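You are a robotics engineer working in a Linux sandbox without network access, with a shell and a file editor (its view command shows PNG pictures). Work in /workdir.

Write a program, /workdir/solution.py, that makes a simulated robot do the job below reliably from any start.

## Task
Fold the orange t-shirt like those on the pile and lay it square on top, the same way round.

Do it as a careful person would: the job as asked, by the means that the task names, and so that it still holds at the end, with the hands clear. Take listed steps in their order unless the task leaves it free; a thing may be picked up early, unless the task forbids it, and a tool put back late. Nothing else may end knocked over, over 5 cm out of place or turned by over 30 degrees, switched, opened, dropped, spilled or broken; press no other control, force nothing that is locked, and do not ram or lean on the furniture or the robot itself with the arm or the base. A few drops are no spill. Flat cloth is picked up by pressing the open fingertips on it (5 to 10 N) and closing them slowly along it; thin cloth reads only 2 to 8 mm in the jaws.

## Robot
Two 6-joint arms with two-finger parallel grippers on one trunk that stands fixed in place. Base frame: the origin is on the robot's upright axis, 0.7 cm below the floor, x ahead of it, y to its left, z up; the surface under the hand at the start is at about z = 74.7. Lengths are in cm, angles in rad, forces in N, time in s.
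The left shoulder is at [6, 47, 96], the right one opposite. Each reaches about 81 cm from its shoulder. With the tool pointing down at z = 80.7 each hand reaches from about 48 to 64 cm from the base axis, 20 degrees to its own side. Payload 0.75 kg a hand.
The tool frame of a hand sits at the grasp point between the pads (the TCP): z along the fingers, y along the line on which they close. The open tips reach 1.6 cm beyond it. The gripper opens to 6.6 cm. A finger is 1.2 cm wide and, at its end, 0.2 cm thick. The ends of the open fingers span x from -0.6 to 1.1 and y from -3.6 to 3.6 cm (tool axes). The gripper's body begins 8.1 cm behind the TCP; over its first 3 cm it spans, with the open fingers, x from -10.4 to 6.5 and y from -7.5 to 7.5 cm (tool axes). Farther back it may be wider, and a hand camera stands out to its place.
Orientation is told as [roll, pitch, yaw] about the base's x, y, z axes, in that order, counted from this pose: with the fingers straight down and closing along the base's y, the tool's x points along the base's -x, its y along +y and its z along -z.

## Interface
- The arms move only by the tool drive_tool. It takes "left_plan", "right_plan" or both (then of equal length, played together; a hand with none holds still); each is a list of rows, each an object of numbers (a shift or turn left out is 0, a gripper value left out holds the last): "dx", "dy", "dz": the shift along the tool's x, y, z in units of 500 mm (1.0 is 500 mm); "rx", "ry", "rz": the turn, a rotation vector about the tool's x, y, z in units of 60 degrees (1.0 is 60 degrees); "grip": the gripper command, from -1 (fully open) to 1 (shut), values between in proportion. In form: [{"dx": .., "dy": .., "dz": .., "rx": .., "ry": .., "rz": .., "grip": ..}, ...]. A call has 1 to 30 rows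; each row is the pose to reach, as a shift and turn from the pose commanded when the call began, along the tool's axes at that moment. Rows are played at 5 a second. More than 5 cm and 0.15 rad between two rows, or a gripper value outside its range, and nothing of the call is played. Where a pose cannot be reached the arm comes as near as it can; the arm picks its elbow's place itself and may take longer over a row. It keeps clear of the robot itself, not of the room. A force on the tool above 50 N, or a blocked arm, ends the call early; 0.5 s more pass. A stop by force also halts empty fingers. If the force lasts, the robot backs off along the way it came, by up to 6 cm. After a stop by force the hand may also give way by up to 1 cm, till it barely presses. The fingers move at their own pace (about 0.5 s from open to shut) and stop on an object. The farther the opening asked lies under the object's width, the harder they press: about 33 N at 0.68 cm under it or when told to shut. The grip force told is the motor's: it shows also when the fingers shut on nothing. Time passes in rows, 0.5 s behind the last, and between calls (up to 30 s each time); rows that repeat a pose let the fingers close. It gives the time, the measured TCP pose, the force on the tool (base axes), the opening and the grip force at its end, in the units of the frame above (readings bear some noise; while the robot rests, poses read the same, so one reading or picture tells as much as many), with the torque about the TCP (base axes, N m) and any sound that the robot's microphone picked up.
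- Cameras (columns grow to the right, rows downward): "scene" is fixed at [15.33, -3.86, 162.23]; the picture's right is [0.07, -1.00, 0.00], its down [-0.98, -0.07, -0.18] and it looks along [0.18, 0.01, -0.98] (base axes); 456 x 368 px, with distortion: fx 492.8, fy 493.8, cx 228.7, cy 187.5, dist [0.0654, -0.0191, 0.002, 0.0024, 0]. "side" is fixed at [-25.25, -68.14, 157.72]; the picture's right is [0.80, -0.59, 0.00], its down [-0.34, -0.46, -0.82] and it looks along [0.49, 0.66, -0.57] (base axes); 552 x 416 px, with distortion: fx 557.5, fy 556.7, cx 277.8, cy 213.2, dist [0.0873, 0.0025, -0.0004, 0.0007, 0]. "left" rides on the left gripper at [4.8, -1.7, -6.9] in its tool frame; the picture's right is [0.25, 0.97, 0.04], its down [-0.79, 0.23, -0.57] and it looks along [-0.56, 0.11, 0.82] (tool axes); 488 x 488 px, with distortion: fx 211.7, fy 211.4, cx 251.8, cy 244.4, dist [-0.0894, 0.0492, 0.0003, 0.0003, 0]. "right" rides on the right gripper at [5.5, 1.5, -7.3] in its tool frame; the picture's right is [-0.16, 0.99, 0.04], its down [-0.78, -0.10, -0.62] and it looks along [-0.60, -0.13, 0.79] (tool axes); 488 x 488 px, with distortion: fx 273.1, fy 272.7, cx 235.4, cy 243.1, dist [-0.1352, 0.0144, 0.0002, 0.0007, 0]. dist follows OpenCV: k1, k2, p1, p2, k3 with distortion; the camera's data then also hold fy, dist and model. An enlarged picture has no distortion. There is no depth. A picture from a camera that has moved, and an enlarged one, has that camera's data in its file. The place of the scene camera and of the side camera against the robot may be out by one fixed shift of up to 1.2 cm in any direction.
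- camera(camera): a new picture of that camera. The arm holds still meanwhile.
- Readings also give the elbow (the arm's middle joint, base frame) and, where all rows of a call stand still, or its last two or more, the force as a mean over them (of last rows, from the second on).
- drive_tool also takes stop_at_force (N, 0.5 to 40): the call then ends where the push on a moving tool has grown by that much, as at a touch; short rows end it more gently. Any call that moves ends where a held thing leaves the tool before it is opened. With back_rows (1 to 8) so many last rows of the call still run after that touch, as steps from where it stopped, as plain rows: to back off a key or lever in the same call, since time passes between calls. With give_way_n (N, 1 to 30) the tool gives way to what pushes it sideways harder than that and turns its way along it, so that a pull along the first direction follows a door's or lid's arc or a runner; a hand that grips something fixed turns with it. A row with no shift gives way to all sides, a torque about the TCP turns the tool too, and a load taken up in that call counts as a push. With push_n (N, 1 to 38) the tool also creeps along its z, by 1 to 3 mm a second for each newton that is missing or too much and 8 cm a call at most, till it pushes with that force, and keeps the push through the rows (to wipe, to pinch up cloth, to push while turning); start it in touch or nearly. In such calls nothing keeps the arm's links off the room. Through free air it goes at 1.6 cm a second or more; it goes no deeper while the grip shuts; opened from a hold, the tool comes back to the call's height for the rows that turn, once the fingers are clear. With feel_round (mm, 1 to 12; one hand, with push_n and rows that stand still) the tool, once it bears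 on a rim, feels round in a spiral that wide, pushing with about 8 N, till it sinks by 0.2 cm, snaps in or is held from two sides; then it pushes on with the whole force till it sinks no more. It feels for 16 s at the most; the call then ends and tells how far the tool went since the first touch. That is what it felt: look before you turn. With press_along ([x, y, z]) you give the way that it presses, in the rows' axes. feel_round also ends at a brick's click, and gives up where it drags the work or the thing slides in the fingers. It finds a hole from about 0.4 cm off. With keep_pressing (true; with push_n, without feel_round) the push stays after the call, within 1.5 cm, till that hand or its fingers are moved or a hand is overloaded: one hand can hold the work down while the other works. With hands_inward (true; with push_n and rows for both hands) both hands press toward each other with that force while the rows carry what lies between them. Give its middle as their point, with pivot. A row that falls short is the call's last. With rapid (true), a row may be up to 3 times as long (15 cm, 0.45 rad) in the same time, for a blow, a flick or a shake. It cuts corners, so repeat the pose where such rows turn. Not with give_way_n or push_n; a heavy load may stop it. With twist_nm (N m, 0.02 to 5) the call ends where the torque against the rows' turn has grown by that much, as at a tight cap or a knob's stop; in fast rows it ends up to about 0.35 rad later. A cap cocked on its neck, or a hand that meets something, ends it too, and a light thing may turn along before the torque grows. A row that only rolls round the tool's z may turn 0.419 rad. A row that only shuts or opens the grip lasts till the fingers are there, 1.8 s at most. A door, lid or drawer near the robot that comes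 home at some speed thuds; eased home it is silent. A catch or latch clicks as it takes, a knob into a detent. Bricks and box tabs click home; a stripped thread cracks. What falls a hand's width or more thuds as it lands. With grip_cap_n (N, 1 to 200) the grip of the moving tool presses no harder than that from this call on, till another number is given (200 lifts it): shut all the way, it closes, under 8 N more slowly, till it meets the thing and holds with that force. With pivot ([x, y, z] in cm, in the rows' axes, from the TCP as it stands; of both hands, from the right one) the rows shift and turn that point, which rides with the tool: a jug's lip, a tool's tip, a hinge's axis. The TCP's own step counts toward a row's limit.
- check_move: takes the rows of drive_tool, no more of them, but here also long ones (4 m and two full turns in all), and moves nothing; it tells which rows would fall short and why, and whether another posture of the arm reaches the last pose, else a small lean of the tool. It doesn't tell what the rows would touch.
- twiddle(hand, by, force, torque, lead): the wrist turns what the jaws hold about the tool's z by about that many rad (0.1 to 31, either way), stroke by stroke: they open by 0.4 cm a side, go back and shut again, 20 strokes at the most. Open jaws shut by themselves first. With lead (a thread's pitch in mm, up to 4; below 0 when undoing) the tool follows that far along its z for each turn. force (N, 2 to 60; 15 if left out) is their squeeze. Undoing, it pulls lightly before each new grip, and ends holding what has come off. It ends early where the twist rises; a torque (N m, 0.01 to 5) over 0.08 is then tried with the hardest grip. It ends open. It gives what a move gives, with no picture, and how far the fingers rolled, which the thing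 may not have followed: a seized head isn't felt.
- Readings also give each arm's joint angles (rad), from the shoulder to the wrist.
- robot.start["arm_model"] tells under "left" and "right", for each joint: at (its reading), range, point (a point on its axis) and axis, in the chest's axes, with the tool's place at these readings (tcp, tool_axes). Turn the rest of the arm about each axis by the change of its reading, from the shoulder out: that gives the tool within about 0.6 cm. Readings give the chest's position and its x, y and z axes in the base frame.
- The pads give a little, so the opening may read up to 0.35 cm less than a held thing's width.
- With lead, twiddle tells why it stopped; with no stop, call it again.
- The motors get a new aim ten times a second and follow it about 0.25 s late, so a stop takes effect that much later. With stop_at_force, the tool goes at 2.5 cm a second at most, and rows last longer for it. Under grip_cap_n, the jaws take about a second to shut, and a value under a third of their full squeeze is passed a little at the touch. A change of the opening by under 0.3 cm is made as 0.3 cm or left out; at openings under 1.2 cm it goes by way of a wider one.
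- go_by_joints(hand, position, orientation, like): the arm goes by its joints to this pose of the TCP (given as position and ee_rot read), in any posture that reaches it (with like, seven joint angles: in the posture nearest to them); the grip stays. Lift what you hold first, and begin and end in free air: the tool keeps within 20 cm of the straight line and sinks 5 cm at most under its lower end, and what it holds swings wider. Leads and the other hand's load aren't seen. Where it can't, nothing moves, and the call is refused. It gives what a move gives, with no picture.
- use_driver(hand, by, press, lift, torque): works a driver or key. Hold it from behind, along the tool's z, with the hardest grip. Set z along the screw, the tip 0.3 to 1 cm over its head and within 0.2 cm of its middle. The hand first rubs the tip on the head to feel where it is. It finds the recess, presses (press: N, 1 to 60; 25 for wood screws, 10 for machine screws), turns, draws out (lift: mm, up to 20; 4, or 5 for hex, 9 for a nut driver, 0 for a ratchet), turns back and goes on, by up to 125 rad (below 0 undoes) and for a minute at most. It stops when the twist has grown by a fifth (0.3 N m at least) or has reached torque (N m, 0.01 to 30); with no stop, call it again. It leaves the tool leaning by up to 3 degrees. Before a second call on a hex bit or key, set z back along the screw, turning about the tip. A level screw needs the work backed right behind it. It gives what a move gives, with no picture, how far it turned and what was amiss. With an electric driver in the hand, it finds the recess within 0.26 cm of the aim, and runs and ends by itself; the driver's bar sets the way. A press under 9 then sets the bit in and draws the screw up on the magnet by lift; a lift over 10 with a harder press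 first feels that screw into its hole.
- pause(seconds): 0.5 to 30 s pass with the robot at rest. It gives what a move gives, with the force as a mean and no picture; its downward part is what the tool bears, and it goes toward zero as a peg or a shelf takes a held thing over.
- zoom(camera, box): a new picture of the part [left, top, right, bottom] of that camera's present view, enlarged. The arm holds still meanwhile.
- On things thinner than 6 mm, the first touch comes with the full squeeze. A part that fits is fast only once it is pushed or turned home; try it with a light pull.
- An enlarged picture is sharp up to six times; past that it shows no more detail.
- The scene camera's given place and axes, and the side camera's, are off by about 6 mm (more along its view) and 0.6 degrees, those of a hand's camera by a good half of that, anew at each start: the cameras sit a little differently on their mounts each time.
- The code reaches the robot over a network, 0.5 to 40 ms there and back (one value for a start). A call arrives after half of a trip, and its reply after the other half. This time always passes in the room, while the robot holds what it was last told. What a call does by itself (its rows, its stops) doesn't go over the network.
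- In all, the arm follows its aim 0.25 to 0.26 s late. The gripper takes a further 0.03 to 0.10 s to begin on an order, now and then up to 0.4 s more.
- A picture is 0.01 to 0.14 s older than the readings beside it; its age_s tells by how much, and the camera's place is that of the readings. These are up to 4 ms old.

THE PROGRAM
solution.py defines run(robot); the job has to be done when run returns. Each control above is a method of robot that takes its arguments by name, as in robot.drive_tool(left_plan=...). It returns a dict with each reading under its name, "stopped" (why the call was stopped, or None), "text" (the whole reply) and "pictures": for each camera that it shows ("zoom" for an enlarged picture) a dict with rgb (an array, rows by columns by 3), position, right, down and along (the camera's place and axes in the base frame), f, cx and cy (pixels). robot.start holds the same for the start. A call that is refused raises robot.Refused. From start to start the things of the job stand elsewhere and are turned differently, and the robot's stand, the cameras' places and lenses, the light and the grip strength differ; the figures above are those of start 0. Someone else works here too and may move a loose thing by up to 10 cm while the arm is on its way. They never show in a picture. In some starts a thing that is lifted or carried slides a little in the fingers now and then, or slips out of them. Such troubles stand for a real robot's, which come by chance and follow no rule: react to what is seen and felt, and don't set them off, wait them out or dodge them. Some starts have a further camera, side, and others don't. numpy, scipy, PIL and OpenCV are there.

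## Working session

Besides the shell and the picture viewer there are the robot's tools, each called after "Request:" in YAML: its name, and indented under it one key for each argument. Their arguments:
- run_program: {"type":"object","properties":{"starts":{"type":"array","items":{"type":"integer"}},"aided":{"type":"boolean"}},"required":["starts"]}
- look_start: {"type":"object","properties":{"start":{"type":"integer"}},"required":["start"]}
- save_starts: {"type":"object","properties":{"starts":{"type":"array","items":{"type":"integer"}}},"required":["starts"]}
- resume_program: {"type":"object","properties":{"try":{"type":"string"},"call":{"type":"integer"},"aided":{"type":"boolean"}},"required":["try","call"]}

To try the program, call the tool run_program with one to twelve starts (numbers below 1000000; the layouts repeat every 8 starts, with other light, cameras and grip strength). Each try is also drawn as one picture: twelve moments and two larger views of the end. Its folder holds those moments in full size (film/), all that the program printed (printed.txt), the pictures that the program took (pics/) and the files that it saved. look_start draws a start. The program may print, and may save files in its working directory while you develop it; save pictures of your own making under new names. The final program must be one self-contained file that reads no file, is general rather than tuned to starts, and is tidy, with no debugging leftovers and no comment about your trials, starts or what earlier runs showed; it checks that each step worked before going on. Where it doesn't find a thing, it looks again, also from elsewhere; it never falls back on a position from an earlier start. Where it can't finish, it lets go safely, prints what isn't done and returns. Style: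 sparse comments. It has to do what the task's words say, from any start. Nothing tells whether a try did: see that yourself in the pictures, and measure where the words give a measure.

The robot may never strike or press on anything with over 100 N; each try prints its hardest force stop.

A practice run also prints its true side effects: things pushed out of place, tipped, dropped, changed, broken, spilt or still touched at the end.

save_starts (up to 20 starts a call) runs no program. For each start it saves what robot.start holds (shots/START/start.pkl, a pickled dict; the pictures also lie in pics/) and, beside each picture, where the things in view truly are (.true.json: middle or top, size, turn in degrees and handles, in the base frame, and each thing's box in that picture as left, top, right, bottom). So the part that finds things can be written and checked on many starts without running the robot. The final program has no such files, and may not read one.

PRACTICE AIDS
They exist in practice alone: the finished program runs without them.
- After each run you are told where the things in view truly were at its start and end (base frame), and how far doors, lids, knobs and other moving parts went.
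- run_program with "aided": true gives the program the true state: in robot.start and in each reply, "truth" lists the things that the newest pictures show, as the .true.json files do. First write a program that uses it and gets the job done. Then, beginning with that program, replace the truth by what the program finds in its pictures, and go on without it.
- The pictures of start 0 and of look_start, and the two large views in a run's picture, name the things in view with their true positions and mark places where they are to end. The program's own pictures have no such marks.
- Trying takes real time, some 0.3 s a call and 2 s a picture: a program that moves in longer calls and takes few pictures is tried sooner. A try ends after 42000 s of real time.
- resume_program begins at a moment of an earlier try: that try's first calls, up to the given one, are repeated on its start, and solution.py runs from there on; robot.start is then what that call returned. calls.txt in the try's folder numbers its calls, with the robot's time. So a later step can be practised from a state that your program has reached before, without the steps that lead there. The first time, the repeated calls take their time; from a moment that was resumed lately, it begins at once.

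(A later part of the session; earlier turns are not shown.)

```bash
cd /workdir/dev; cat motion.py; cat rows.py
```

```text
import time, pickle  #D
from itertools import permutations

import cv2
import numpy as np
from scipy import ndimage
from scipy.optimize import least_squares
from scipy.spatial.transform import Rotation as Rot

DOWN = np.diag([-1., 1., -1.])
UP = np.array([0., 0., 1.])
OPEN, SHUT = -1., 1.
HAND_LENGTH, ARM_REACH, TIP, JAWS = 20., 59.3, 1.6, 6.6
BODY = np.array([[x, side * y, z] for x, y in ((-10.4, 2.5), (6.5, 2.5), (-2, 7.5), (2, 7.5)) for side in (1, -1) for z in (-8.1, -11.1)])
FLANKS = np.array([[6.5, 0, -8.1], [-10.4, 0, -8.1], [0, 7.5, -8.1], [0, -7.5, -8.1]])
ROBOT_FRONT = 18.4
LOG = open('log.txt', 'w'); TRACK = []; T0 = time.time()  #D
def log(*a): print(*a, file=LOG, flush=True)  #D
np.set_printoptions(precision=2, suppress=True, linewidth=200)  #D


def unit(v):
    v = np.asarray(v, float)
    return v / max(np.linalg.norm(v), 1e-9)


def distance(a, b):
    return np.linalg.norm(np.subtract(a, b), axis=-1)


def heading(v):
    return np.arctan2(v[1], v[0])


def wrap(a, period=2 * np.pi):
    return (a + period / 2) % period - period / 2


def turn(vector):
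    return Rot.from_rotvec(vector).as_matrix()


def at(xy, z):
    return np.array([xy[0], xy[1], z], float)


def upright(yaw, tilt=0):
    """The fingers down, closing across the heading yaw, and tilted towards that heading."""
    return turn(yaw * UP) @ turn([0, -tilt, 0]) @ DOWN


def opening(gap):
    return 1 - 2 * gap / JAWS


def between(a, b, step, angle):
    """Evenly spaced rows that lead from row a to row b."""
    spins = {h: Rot.from_matrix(b[h][1] @ a[h][1].T).as_rotvec() for h in a}
    count = int(np.ceil(max(max(1, distance(a[h][0], b[h][0]) / step, np.linalg.norm(spins[h]) / angle) for h in a)))
    return [{h: (a[h][0] + t * (b[h][0] - a[h][0]), turn(t * spins[h]) @ a[h][1], a[h][2] + t * (b[h][2] - a[h][2])) for h in a}
            for t in np.arange(1, count + 1) / count]


class Hand:
    def __init__(self, name, start):
        self.name = name
        self.side = 1 if name == 'left' else -1
        self.shoulder = np.array(start['chest position']) + start['arm_model'][name]['point'][1]
        self.grip = OPEN
        self.read(start)
        self.pos, self.rot = self.seen_pos, self.seen_rot
        self.adrift = True

    def read(self, reply):
        self.seen_pos = np.array(reply[self.name + '_position'], float)
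        self.seen_rot = Rot.from_euler('xyz', reply[self.name + '_ee_rot']).as_matrix() @ DOWN
        self.gap = reply[self.name + '_finger_gap']
        self.roll = self.side * reply[self.name + '_joint angles'][-1]
        self.force = np.array(reply[self.name + '_contact_force'], float)

    @property
    def yaw(self):
        return heading(self.rot[:, 1]) - np.pi / 2

    @property
    def lag(self):
        return self.pos - self.seen_pos

    @property
    def fingertips(self):
        return self.seen_pos + TIP * self.seen_rot[:, 2]

    @property
    def lower_tip(self):
        return self.fingertips - np.copysign(self.gap / 2 + .3, self.seen_rot[2, 1]) * self.seen_rot[:, 1]

    @property
    def unrolled(self):
        """The present orientation, with the wrist's last joint turned back from near its end."""
        return self.rot @ turn((self.roll - np.clip(self.roll, -.8, .8)) * UP)

    def order(self, pos, rot, grip):
        shift = self.rot.T @ (pos - self.pos) / 50
        spin = Rot.from_matrix(self.rot.T @ rot).as_rotvec() / (np.pi / 3)
        return dict(zip(('dx', 'dy', 'dz', 'rx', 'ry', 'rz', 'grip'), map(float, [*shift, *spin, np.clip(grip, OPEN, SHUT)])))

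    def outward(self, pos):
        return heading(np.asarray(pos)[:2] - self.shoulder[:2])

    def stretch(self, pos, rot):
        """Distance of the wrist from the shoulder; more where the shoulder or the wrist would bend too far."""
        wrist = pos - HAND_LENGTH * rot[..., 2] - self.shoulder
        length, flat = np.linalg.norm(wrist, axis=-1), np.linalg.norm(wrist[..., :2], axis=-1)
        rise, elbow = np.arcsin(wrist[..., 2] / length), np.arccos(np.minimum(length / 60, 1))
        lean = np.sum(wrist[..., :2] * rot[..., :2, 2], axis=-1) / flat
        bend = np.arccos(np.clip(lean * np.cos(rise - elbow) + rot[..., 2, 2] * np.sin(rise - elbow), -1, 1))
        return np.maximum(length, ARM_REACH + 10 * np.maximum(.13 - rise - elbow, bend - 2.12))

    def reaching(self, pos, rot, slack=0, beyond=0):
        """rot, leaned away from the shoulder as far as is needed to reach pos."""
        if self.stretch(pos - beyond * rot[:, 2], rot) <= ARM_REACH + slack:
            return rot
        a = self.outward(pos)
        options = Rot.from_rotvec(np.outer(np.arange(0, 2, .02), [np.sin(a), -np.cos(a), 0])).as_matrix() @ rot
        return options[np.argmin(np.maximum(self.stretch(pos - beyond * options[..., 2], options), ARM_REACH))]

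    def touching(self, spot, rot):
        """The pose that brings the fingertips to spot."""
        rot = self.reaching(spot, rot, beyond=TIP)
        return spot - TIP * rot[:, 2], rot

    def first_to_reach(self, spots, rots):
        """The first orientation in which the fingertips get to these spots, with the hand clear of the robot's front."""
        def fits(pos, rot):
            return self.stretch(pos, rot) <= ARM_REACH - .5 and pos[0] + (FLANKS @ rot[0]).min() > ROBOT_FRONT
        return next((rot for rot in rots if all(fits(spot - TIP * rot[:, 2], rot) for spot in spots)), None)

    def pinching(self, spots, way, lean):
        """Orientation that sets both fingertips down there, closing along that way as nearly as reach allows and leaning along it."""
        out = self.outward(spots[0])
        off = wrap(heading(way) + np.pi / 2 - out, np.pi)
        rots = (upright(out + share * off, sign * tilt) for share in (1, .8, .6, .4, .2, 0, -.4, -.8)
                for tilt in np.arange(0, .4 if share > .5 else .66, .03) for sign in (1, -1))
        return self.first_to_reach(spots, (turn(np.copysign(lean, rot[:2, 1] @ way) * np.cross(rot[:, 1], UP)) @ rot for rot in rots))


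class Rig:
    def __init__(self, robot):
        self.robot = robot
        self.hands = self.left, self.right = Hand('left', robot.start), Hand('right', robot.start)
        self.last = robot.start
        self.floor = -np.inf

    def note(self, reply):
        self.last = reply
        for hand in self.hands:
            hand.read(reply)

    def kept_clear(self, pos, rot, grip):
        """The row, moved off the table and off the robot's front."""
        half = JAWS * (1 - grip) / 4 + .3
        tips = np.array([[0, half, TIP], [0, -half, TIP]])
        lowest = pos[2] + min((tips @ rot[2]).min(), (BODY @ rot[2]).min() - 1.5)
        return pos + np.maximum(0, [ROBOT_FRONT - pos[0] - (FLANKS @ rot[0]).min(), 0, self.floor - lowest]), rot, grip

    def play(self, rows, **options):
        """Drive through rows that give (pos, rot, grip) for each hand; False if the robot stopped on the way."""
        for first in range(0, len(rows), 30):
            part = rows[first:first + 30]
            plans = {hand.name + '_plan': [hand.order(*row[hand]) for row in part] for hand in part[0]}
            t = time.time()  #D
            self.note(self.robot.drive_tool(**plans, **options))
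            stopped = self.last['stopped'] or 'out of reach' in self.last['text']
            for hand, end in part[-1].items():
                hand.pos, hand.rot, hand.grip = end
                if stopped:
                    hand.pos, hand.rot, hand.adrift = hand.seen_pos, hand.seen_rot, True
                log('  %s t%.1f (%.0fs) cmd %s err %s F %s gap %.2f %s' % (hand.name[0], self.last['clock'], time.time() - t, hand.pos.round(1), -hand.lag.round(1), hand.force, hand.gap, options or ''))  #D
            TRACK.extend((h.name, [r[h] for r in part], self.last.get(h.name + '_joint angles'), h.seen_pos, h.seen_rot, h.force, dict(options), stopped) for h in part[0])  #D
            extra = [l for l in self.last['text'].split('\n') if l and not l.startswith(('left_', 'right_', 'clock', 'chest', 'left joints', 'right joints')) and 'stops so far' not in l]  #D
            if extra or self.last['stopped']: log('  !', self.last['stopped'], extra)  #D
            if stopped:
                return False
        return True

    def move(self, routes, step=4.4, rest=0, **options):
        """routes: for each hand a list of (pos, rot[, grip]), None for as before; legs of both hands run in step."""
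        rows = [{hand: (hand.pos, hand.rot, hand.grip) for hand in routes}]
        pace = 2.2 if options.get('rapid') else 1
        for leg in zip(*routes.values()):
            goals = {}
            for hand, goal in zip(routes, leg):
                pos, rot, grip = (old if new is None else np.asarray(new, float) for old, new in zip(rows[-1][hand], (*goal, None)))
                goals[hand] = pos, hand.reaching(pos, rot), grip
            for row in between(rows[-1], goals, step, .135 * pace):
                row = {h: self.kept_clear(pos, h.reaching(pos, rot, .3), grip) for h, (pos, rot, grip) in row.items()}
                rows += between(rows[-1], row, 4.9 * pace, .148 * pace)
        return self.play(rows[1:] + rows[-1:] * rest, **options)

    def steer(self, goals, rounds=2, **options):
        """Bring hands to (pos, rot), making up for the give of the joints."""
        for _ in range(rounds):
            self.move({h: [(pos + h.lag, rot)] for h, (pos, rot) in goals.items()}, **options)
            if all(distance(h.seen_pos, pos) < .4 for h, (pos, _) in goals.items()):
                break

    def settle(self, hand):
        """Make the commanded pose known again after a stop or a push."""
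        if hand.adrift:
            angles = Rot.from_matrix(hand.rot @ DOWN.T).as_euler('xyz')
            self.note(self.robot.go_by_joints(hand=hand.name, position=hand.pos.tolist(), orientation=angles.tolist()))
            hand.adrift = False
import sys,glob,cv2,numpy as np,re
# rows.py RUN regex px every offset [starts]: a row of snaps per start
n=int(sys.argv[3]); rows=[]
for D in sorted(sum((glob.glob(f'/workdir/runs/{r}_*') for r in sys.argv[1].split(',')),[])):
    k=D.split('start')[-1]
    if sys.argv[6:] and k not in sys.argv[6:]: continue
    fs=[f for f in sorted(glob.glob(D+'/snap*.jpg'),key=lambda f:int(f.split('snap')[1].split('_')[0])) if re.search(sys.argv[2],f.split('/')[-1])][int(sys.argv[5])::int(sys.argv[4])]; ims=[]
    for f in fs:
        im=cv2.resize(cv2.imread(f),(n,n),interpolation=cv2.INTER_AREA); cv2.putText(im,k+' '+f.split('snap')[-1][:-4],(2,12),0,.45,(255,255,255),1); ims.append(im)
    if ims: rows.append(ims)
m=max(map(len,rows)); cv2.imwrite('/workdir/m.png',np.vstack([np.hstack(r+[r[0]*0]*(m-len(r))) for r in rows]))
```

```bash
cd /workdir/dev; for s in 121 123 125 126; do echo == $s; tac ../runs/053_start$s/log.txt | awk '/MISPLACED/{n++} n<1{print} n==1{print; c++; if(c>22) exit}' | tac | grep -vE " snap | true|slabs|LOOK" | head -34 | cut -c1-160; done; python3 - <<'E'
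import glob,cv2,numpy as np
rows=[]
for s in (121,122,123,124,125,126,127):
    fs=sorted(glob.glob(f'/workdir/runs/053_start{s}/snap*.jpg'),key=lambda f:int(f.split('snap')[1].split('_')[0]))
    L=[f for f in fs if 'lain' in f][-3:]+[f for f in fs if 'left' in f][:4]
    ims=[cv2.resize(cv2.imread(f),(250,250),interpolation=cv2.INTER_AREA) for f in L]
    cv2.putText(ims[0],str(s),(2,12),0,.45,(255,255,255),1); rows.append(np.hstack(ims))
cv2.imwrite('/workdir/m.png',np.vstack(rows[:5]))
E
```

```text
== 121
  l t555.0 (165s) cmd [ 34.1  -9.4 103. ] err [-0.2 -0.2 -1.9] F [  6.3 -11.6  -0.8] gap 0.65 
  r t555.0 (165s) cmd [ 33.7 -22.8 103. ] err [-0.1  0.4 -0.6] F [ 6.3  6.5 -1.2] gap 0.53 
  l t556.3 (39s) cmd [ 28.2  -5.5 104. ] err [-0.1 -0.4 -1.7] F [  4.7 -10.3  -0.5] gap 0.65 
  r t556.3 (39s) cmd [ 27.  -18.6 104. ] err [-0.2  0.2 -0.7] F [ 6.5  6.5 -0.7] gap 0.53 
  l t558.0 (51s) cmd [28.3 -5.1 96.7] err [-0.7 -0.3 -0.3] F [ 1.  -5.9  2.9] gap 0.65 
  r t558.0 (51s) cmd [ 27.  -18.8  95.7] err [-0.6  0.4  0.1] F [0.7 7.  2.5] gap 0.53 
  l t558.9 (28s) cmd [28.9 -5.2 95.4] err [-1.1 -0.4 -0.4] F [-0.1 -5.7  2.5] gap 0.65 
  r t558.9 (28s) cmd [ 27.  -19.   94.9] err [-0.6  0.5  0.1] F [0.4 7.1 2.7] gap 0.53 
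  l t561.0 (73s) cmd [40.1 -7.1 95.5] err [-1.9 -0.8 -1.1] F [-7.   1.6  0.8] gap 0.65 
  r t561.0 (73s) cmd [ 37.1 -21.1  95. ] err [-1.3  0.6 -0.6] F [-6.   3.8 -1.8] gap 0.53 
  l t562.7 (80s) cmd [46.8 -8.  91.3] err [-2.  -0.9 -1.1] F [-10.5   4.6   1.3] gap 0.65 
  r t562.7 (80s) cmd [ 43.7 -22.3  90.8] err [-1.2  1.  -0.7] F [-6.6  3.2  0.4] gap 0.53 
  l t564.6 (97s) cmd [49.9 -8.5 83.9] err [-1.8 -1.  -0.9] F [-4.6 -1.1  3.4] gap 0.65 
  r t564.6 (97s) cmd [ 46.6 -23.2  83.6] err [-1.1  0.8 -0.6] F [-6.9  2.1  2.9] gap 0.53 
MISPLACED lime [-4.16 -0.1 ] sides [11.17 -8.25] [ 11.23 -10.79] bounds [ 1.42 -0.97] [False  True]
  l t568.4 (145s) cmd [53.3 -3.2 85.2] err [-0.6  0.2 -2.7] F [-3.6  2.4 -0.8] gap 2.96 
  l t570.2 (52s) cmd [ 45.6 -10.9  86. ] err [-0.2  0.  -1.1] F [0.6 0.2 2.5] gap 0.00 
  l t571.4 (63s) cmd [ 45.8 -11.   82.4] err [-0.4 -0.1 -0.7] F [-2.   1.5  3.5] gap 0.00 
  r t574.3 (183s) cmd [ 47.5 -28.4  84.8] err [-0.7  0.1 -1.5] F [-2.4 -0.6 -2.9] gap 2.98 
  l t577.7 (57s) cmd [44.9 -0.6 98.9] err [-0.2 -0.3 -2.6] F [ 9.  -6.9 -2.1] gap 0.00 
  r t577.7 (57s) cmd [ 39.4 -29.3  98.9] err [-0.1 -0.2 -1. ] F [ 3.8 -0.1 -2.2] gap 2.98 
  l t582.8 (4s) cmd [ 30.  45. 112.] err [ 0.4 -0.2 -0.3] F [ 3.8 -1.1  2.6] gap 6.57 
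  r t582.8 (4s) cmd [ 30. -45. 112.] err [-0.1  0.1 -0.9] F [-0.6  0.1 -3.6] gap 6.57 
  l t584.8 (1s) cmd [ 34.  21. 119.] err [ 0.4  0.2 -0.5] F [-5.8  6.9 -7.1] gap 6.57 
  r t584.8 (1s) cmd [ 34. -21. 119.] err [-0.1 -0.2 -0.8] F [-6.3 -5.7 -8.7] gap 6.57 
  l t585.9 (1s) cmd [ 37.5  20.  120. ] err [ 0.3  0.1 -0.6] F [-5.8  6.8 -7.6] gap 6.57 
  r t585.9 (1s) cmd [ 37.5 -20.  120. ] err [ 0.1 -0.  -0.7] F [-7.7 -7.6 -9.3] gap 6.57 
  l t587.2 (1s) cmd [ 41.  19. 120.] err [ 0.3 -0.  -0.6] F [ 3.4 -2.2  4. ] gap 6.57 
  r t587.2 (1s) cmd [ 41. -19. 120.] err [ 0.3 -0.1 -0.5] F [3.  1.9 4. ] gap 6.57 
follow 0.7803532008830022 22.78146876645184 19.41596032242938 6.798860158329662
CHECK [-0.16 -0.33] [0.92 1.38] [-3.92 -0.27] [1.65 4.5  0.21]
PASSED
  l t601.8 (8s) cmd [ 30.  45. 112.] err [ 0.2 -0.1 -0.4] F [3.9 0.5 3.1] gap 6.57 
  r t601.8 (8s) cmd [ 30. -45. 112.] err [-0.   0.1 -0.4] F [4.7 0.4 3.6] gap 6.57 
== 123
  r t539.0 (200s) cmd [ 40.9  16.7 105.7] err [-1.2  0.8 -3.8] F [ 0.6  6.  -2.5] gap 0.65 
span 11.766666666666671 10.294263977030386
  l t542.9 (124s) cmd [ 27.5  -7.6 103.7] err [-0.8 -0.  -1.1] F [-3.6 -0.1 -0.5] gap 0.68 
  r t542.9 (124s) cmd [ 26.7 -22.  103.7] err [-0.4  0.8 -0.3] F [ 4.4  9.3 -0.2] gap 0.65 
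  l t544.8 (67s) cmd [28.3 -7.5 95.7] err [-1.4 -0.7 -0.4] F [-0.7 -8.3  1.7] gap 0.68 
  r t544.8 (67s) cmd [ 27.1 -22.8  95. ] err [-0.7  0.8  0.3] F [0.9 9.2 3.4] gap 0.65 
  l t545.7 (50s) cmd [28.9 -6.8 95.1] err [-2.1 -1.1 -0.3] F [ -1.4 -10.2   1.7] gap 0.68 
  r t545.7 (50s) cmd [ 27.3 -22.8  94.4] err [-0.8  0.8  0.3] F [-0.1 11.2  4. ] gap 0.65 
  l t547.6 (107s) cmd [37.9 -7.  95.1] err [-2.8 -1.3 -1.1] F [-7.4 -3.4 -0.1] gap 0.68 
  r t547.6 (107s) cmd [ 35.8 -23.3  94.5] err [-1.5  1.1 -0.3] F [-5.   7.6  0. ] gap 0.65 
  l t549.4 (92s) cmd [44.7 -7.2 90.9] err [-2.8 -1.6 -1.1] F [-8.4  0.4  0.4] gap 0.68 
  r t549.4 (92s) cmd [ 42.5 -23.8  90.1] err [-1.4  1.4 -0.3] F [-5.2  6.8  1.6] gap 0.65 
  l t551.1 (89s) cmd [47.7 -7.1 82.9] err [-3.1 -1.8 -1. ] F [-8.2 -0.8  2.2] gap 0.65 
  r t551.1 (89s) cmd [ 45.5 -24.3  82.2] err [-1.6  1.8 -0.2] F [-5.4  7.   3.9] gap 0.65 
  l t551.8 (33s) cmd [48.  -6.9 82.8] err [-3.2 -2.1 -0.9] F [-8.9 -1.1  2.1] gap 0.65 
  r t551.8 (33s) cmd [ 45.8 -24.7  82. ] err [-1.7  2.1 -0.2] F [-5.9  9.1  3.6] gap 0.65 
MISPLACED lime [-3.98 -1.1 ] sides [10.34 -8.98] [ 11.13 -10.79] bounds [ 0.38 -0.04] [ True  True]
  l t555.7 (144s) cmd [51.  -1.  84.1] err [-0.6  0.2 -2.8] F [ 9.8 -8.4 -4.7] gap 2.95 
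  l t557.7 (65s) cmd [ 42.8 -10.6  85. ] err [-0.3  0.6 -1.5] F [-6.2  7.5  2. ] gap 0.00 
  l t558.8 (44s) cmd [ 43.2 -11.1  81.8] err [-0.1  0.6 -1.2] F [-6.7  7.4  4.4] gap 0.00 
  r t562.0 (95s) cmd [ 47.  -28.8  83.7] err [-0.8  0.1 -0.9] F [-6.4  0.6  1.2] gap 2.95 
  l t565.8 (28s) cmd [40.8 -0.4 97.9] err [-0.4 -0.2 -2. ] F [ 5.2 -7.  -1.2] gap 0.00 
  r t565.8 (28s) cmd [ 39.1 -30.6  97.9] err [-0.1  0.1 -0.7] F [ 6.5  1.3 -1.3] gap 2.95 
  l t571.3 (4s) cmd [ 30.  45. 112.] err [ 0.2 -0.  -0.5] F [ 3.4 -1.4  1.6] gap 6.59 
  r t571.3 (4s) cmd [ 30. -45. 112.] err [-0.1  0.2 -0.9] F [ 0.   1.  -3.9] gap 6.59 
  l t573.4 (1s) cmd [ 34.  21. 119.] err [ 0.   0.  -0.7] F [-5.5  4.9 -6.9] gap 6.59 
  r t573.4 (1s) cmd [ 34. -21. 119.] err [ 0.  -0.  -0.7] F [-5.8 -5.8 -8.1] gap 6.59 
  l t574.7 (1s) cmd [ 37.5  20.  120. ] err [ 0.1  0.1 -0.7] F [-5.8  6.4 -8.2] gap 6.59 
  r t574.7 (1s) cmd [ 37.5 -20.  120. ] err [ 0.1  0.1 -0.8] F [-7.1 -8.  -8.8] gap 6.59 
  l t576.0 (1s) cmd [ 41.  19. 120.] err [ 0.2 -0.  -0.7] F [ 3.4 -1.7  3.9] gap 6.59 
  r t576.0 (1s) cmd [ 41. -19. 120.] err [ 0.2  0.1 -0.8] F [3.9 3.8 4.8] gap 6.59 
follow 0.7565217391304347 21.373812183401167 20.67121948400211 7.966090299349728
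CHECK [0.29 0.03] [0.11 2.12] [-3.05 -2.23] [2.4  5.1  0.31]
SETBACK the shirt does not lie evenly
== 125
  l t532.2 (207s) cmd [ 34.7  -8.9 103.3] err [-0.3 -0.6 -1.9] F [  4.5 -11.9  -0.8] gap 0.50 
  r t532.2 (207s) cmd [ 34.6 -25.  103.3] err [-0.2  0.6 -0.9] F [ 6.1  7.6 -2. ] gap 0.50 
  l t533.5 (39s) cmd [ 28.4  -5.9 104.3] err [-0.4 -0.6 -1.5] F [  4.3 -12.7   0.7] gap 0.47 
  r t533.5 (39s) cmd [ 26.7 -21.9 104.3] err [-0.3  0.3 -0.5] F [ 5.9  7.4 -1.7] gap 0.50 
  l t535.3 (48s) cmd [28.7 -5.4 96.8] err [-1.3 -0.7 -0.2] F [-0.2 -8.2  2.8] gap 0.47 
  r t535.3 (48s) cmd [ 26.7 -22.2  95.8] err [-0.7  0.6  0.1] F [0.6 8.4 2.6] gap 0.50 
  l t536.2 (34s) cmd [29.7 -5.3 95.5] err [-1.7 -0.7 -0.4] F [-2.7 -6.6  3.7] gap 0.47 
  r t536.2 (34s) cmd [ 26.9 -22.5  95.2] err [-0.9  0.8  0.1] F [-0.1 11.1  2. ] gap 0.50 
  l t538.1 (90s) cmd [39.6 -6.6 95.8] err [-2.1 -1.1 -0.8] F [-7.7  0.4  0.2] gap 0.47 
  r t538.1 (90s) cmd [ 36.6 -24.   95.3] err [-1.4  1.1 -0.7] F [-5.1  6.9 -0.7] gap 0.50 
  l t539.9 (80s) cmd [46.1 -7.1 91.3] err [-2.4 -1.5 -0.8] F [-10.1   2.    1.6] gap 0.50 
  r t539.9 (80s) cmd [ 43.2 -25.   91.1] err [-1.5  1.4 -0.6] F [-6.   6.3 -1.2] gap 0.50 
  l t541.8 (98s) cmd [49.4 -7.1 82.6] err [-2.6 -1.8 -0.6] F [-10.6   0.    4.5] gap 0.50 
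  r t541.8 (98s) cmd [ 46.3 -25.7  82.4] err [-1.8  1.9 -0.5] F [-6.1  6.3  1.6] gap 0.50 
  l t542.5 (39s) cmd [49.6 -6.8 82.4] err [-2.7 -2.2 -0.2] F [-1.2 -8.3  4.2] gap 0.50 
  r t542.5 (39s) cmd [ 46.6 -26.2  82.3] err [-1.8  2.1 -0.4] F [-6.1  8.2  2. ] gap 0.50 
MISPLACED lime [-4.21 -0.66] sides [11.65 -8.15] [ 11.72 -10.96] bounds [ 1.35 -0.59] [False  True]
  l t546.2 (152s) cmd [53.  -1.1 83.5] err [-1.3 -0.4 -2.8] F [ 12.6 -10.2  -5.1] gap 2.98 
  l t548.1 (74s) cmd [ 44.7 -10.3  85. ] err [-0.5  0.5 -1.4] F [-9.   9.1  3.5] gap 0.00 
  l t549.2 (46s) cmd [ 45.2 -10.9  81.7] err [-0.4  0.5 -1.1] F [-9.   9.2  4.8] gap 0.00 
  r t552.1 (101s) cmd [ 47.3 -30.5  83.8] err [-0.8  0.2 -0.9] F [-4.3  0.1  0. ] gap 3.01 
  l t555.8 (42s) cmd [43.5 -0.  97.9] err [-0.1  0.  -2.4] F [ 9.4 -7.1 -1.7] gap 0.00 
  r t555.8 (42s) cmd [ 39.2 -31.7  97.9] err [-0.2 -0.  -0.9] F [ 4.5  0.4 -1.8] gap 3.01 
  l t560.9 (3s) cmd [ 30.  45. 112.] err [ 0.4 -0.2 -0.5] F [5.3 0.1 2.8] gap 6.60 
  r t560.9 (3s) cmd [ 30. -45. 112.] err [ 0.   0.2 -1. ] F [ 0.6  0.5 -4.4] gap 6.60 
  l t562.9 (1s) cmd [ 34.  21. 119.] err [ 0.2  0.1 -0.8] F [-5.7  5.8 -8.1] gap 6.60 
  r t562.9 (1s) cmd [ 34. -21. 119.] err [ 0.  -0.  -0.6] F [-6.5 -6.8 -7.7] gap 6.60 
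  l t564.4 (1s) cmd [ 37.5  20.  120. ] err [ 0.2  0.1 -0.7] F [-7.1  6.9 -8.5] gap 6.60 
  r t564.4 (1s) cmd [ 37.5 -20.  120. ] err [ 0.3 -0.1 -0.7] F [-4.9 -3.5 -4.7] gap 6.60 
  l t565.7 (1s) cmd [ 41.  19. 120.] err [ 0.3 -0.1 -0.6] F [ 4.  -3.5  5.3] gap 6.60 
  r t565.7 (1s) cmd [ 41. -19. 120.] err [ 0.3  0.3 -0.9] F [5.3 5.2 7.1] gap 6.60 
follow 0.6085106382978723 22.353333480811703 19.044502276758674 8.329876146616535
pile [ 41.94 -16.51] 5 [21.64 18.76  5.08]
CHECK [3.3  1.45] [-0.83  4.18] [-2.01 -0.87] [2.1  4.95 0.21]
== 126
  l t491.5 (153s) cmd [ 34.5  -8.7 102.1] err [-0.7 -0.8 -1.9] F [  4.1 -12.7  -0.4] gap 0.50 
  r t491.5 (153s) cmd [ 33.9 -23.8 102.1] err [-0.3  0.5 -0.7] F [ 4.9  7.1 -2. ] gap 0.65 
  l t492.8 (36s) cmd [ 27.6  -7.6 103.1] err [-0.9 -0.7 -1.5] F [  4.5 -17.6   0.1] gap 0.50 
  r t492.8 (36s) cmd [ 26.4 -22.6 103.1] err [-0.3  0.3 -0.5] F [ 5.9 10.6 -1.7] gap 0.65 
  l t494.6 (55s) cmd [28.5 -6.9 95.6] err [-1.7 -0.9 -0.2] F [ -0.7 -10.6   1. ] gap 0.50 
  r t494.6 (55s) cmd [ 26.7 -23.   94.6] err [-0.7  0.8  0.1] F [1.1 9.5 3.1] gap 0.65 
  l t495.5 (38s) cmd [29.3 -6.7 94.2] err [-2.1 -1.1 -0.1] F [ -1.8 -12.9   2.2] gap 0.50 
  r t495.5 (38s) cmd [ 27.2 -23.4  93.9] err [-0.9  1.   0.1] F [-0.6 13.   2. ] gap 0.65 
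  l t497.8 (92s) cmd [40.8 -7.4 94.3] err [-2.7 -1.4 -0.9] F [-8.5 -0.6  0.8] gap 0.50 
  r t497.8 (92s) cmd [ 38.5 -24.5  94. ] err [-1.4  1.4 -0.5] F [-3.7  8.3  0.4] gap 0.65 
  l t499.6 (95s) cmd [47.4 -7.6 90.1] err [-3.  -1.7 -1.1] F [-12.    1.7   0.5] gap 0.50 
  r t499.6 (95s) cmd [ 45.  -25.2  89.7] err [-1.5  1.8 -0.4] F [-5.3  7.1  0.5] gap 0.65 
  l t501.6 (115s) cmd [50.9 -7.5 82.5] err [-3.2 -2.  -1. ] F [-12.1   1.5   4.3] gap 0.50 
  r t501.6 (115s) cmd [ 48.2 -25.8  81.9] err [-1.5  2.1 -0.4] F [-5.1  7.5  3.1] gap 0.67 
MISPLACED lime [-4.09 -0.59] sides [ 9.62 -8.28] [ 10.29 -10.75] bounds [ 0.   -0.46] [ True  True]
  l t505.6 (155s) cmd [54.  -1.8 83.9] err [-0.6  0.4 -3.1] F [ 6.8 -4.5 -4.6] gap 3.00 
  l t507.6 (71s) cmd [ 45.7 -11.1  84.7] err [-0.5  0.4 -1.7] F [-9.5  9.4  3.6] gap 0.00 
  l t508.8 (57s) cmd [ 46.2 -11.5  81.7] err [-0.5  0.3 -1.3] F [-10.6  10.7   5. ] gap 0.00 
  r t511.7 (131s) cmd [ 49.3 -30.2  83.4] err [-0.5  0.2 -0.7] F [-6.6  0.   2.1] gap 2.96 
  l t515.4 (43s) cmd [43.9 -0.9 97.6] err [-0.1  0.1 -2.4] F [ 9.5 -7.  -1.5] gap 0.00 
  r t515.4 (43s) cmd [ 41.5 -31.7  97.6] err [-0.1  0.2 -0.9] F [ 6.3  0.3 -1.6] gap 2.96 
  l t520.5 (3s) cmd [ 30.  45. 112.] err [ 0.2 -0.1 -0.4] F [ 5.4 -0.1  3.5] gap 6.59 
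  r t520.5 (3s) cmd [ 30. -45. 112.] err [-0.1  0.3 -0.8] F [ 1.   0.5 -2.8] gap 6.55 
  l t522.8 (1s) cmd [ 34.  21. 119.] err [ 0.   0.1 -0.7] F [-6.8  7.3 -8. ] gap 6.59 
  r t522.8 (1s) cmd [ 34. -21. 119.] err [ 0.1 -0.1 -0.7] F [-5.1 -3.9 -6.6] gap 6.55 
  l t524.1 (1s) cmd [ 37.5  20.  120. ] err [ 0.2  0.1 -0.7] F [-8.4  7.6 -9.7] gap 6.59 
  r t524.1 (1s) cmd [ 37.5 -20.  120. ] err [ 0.1 -0.2 -0.7] F [-6.3 -6.  -7.5] gap 6.55 
  l t525.5 (1s) cmd [ 41.  19. 120.] err [ 0.3 -0.  -0.8] F [ 3.1 -2.1  4. ] gap 6.59 
  r t525.5 (1s) cmd [ 41. -19. 120.] err [ 0.2 -0.  -0.7] F [2.  1.9 4.4] gap 6.55 
follow 0.7307692307692307 22.246864219177095 19.817643425993378 8.062323370421776
CHECK [ 1.81 -0.09] [0.45 1.99] [-2.52 -1.39] [2.25 4.8  0.13]
PASSED
  l t540.6 (8s) cmd [ 30.  45. 112.] err [ 0.2 -0.2 -0.3] F [ 4.6 -0.3  4.1] gap 6.59 
  r t540.6 (8s) cmd [ 30. -45. 112.] err [ 0.1  0.4 -0.3] F [ 3.7 -0.5  2.7] gap 6.55 
```

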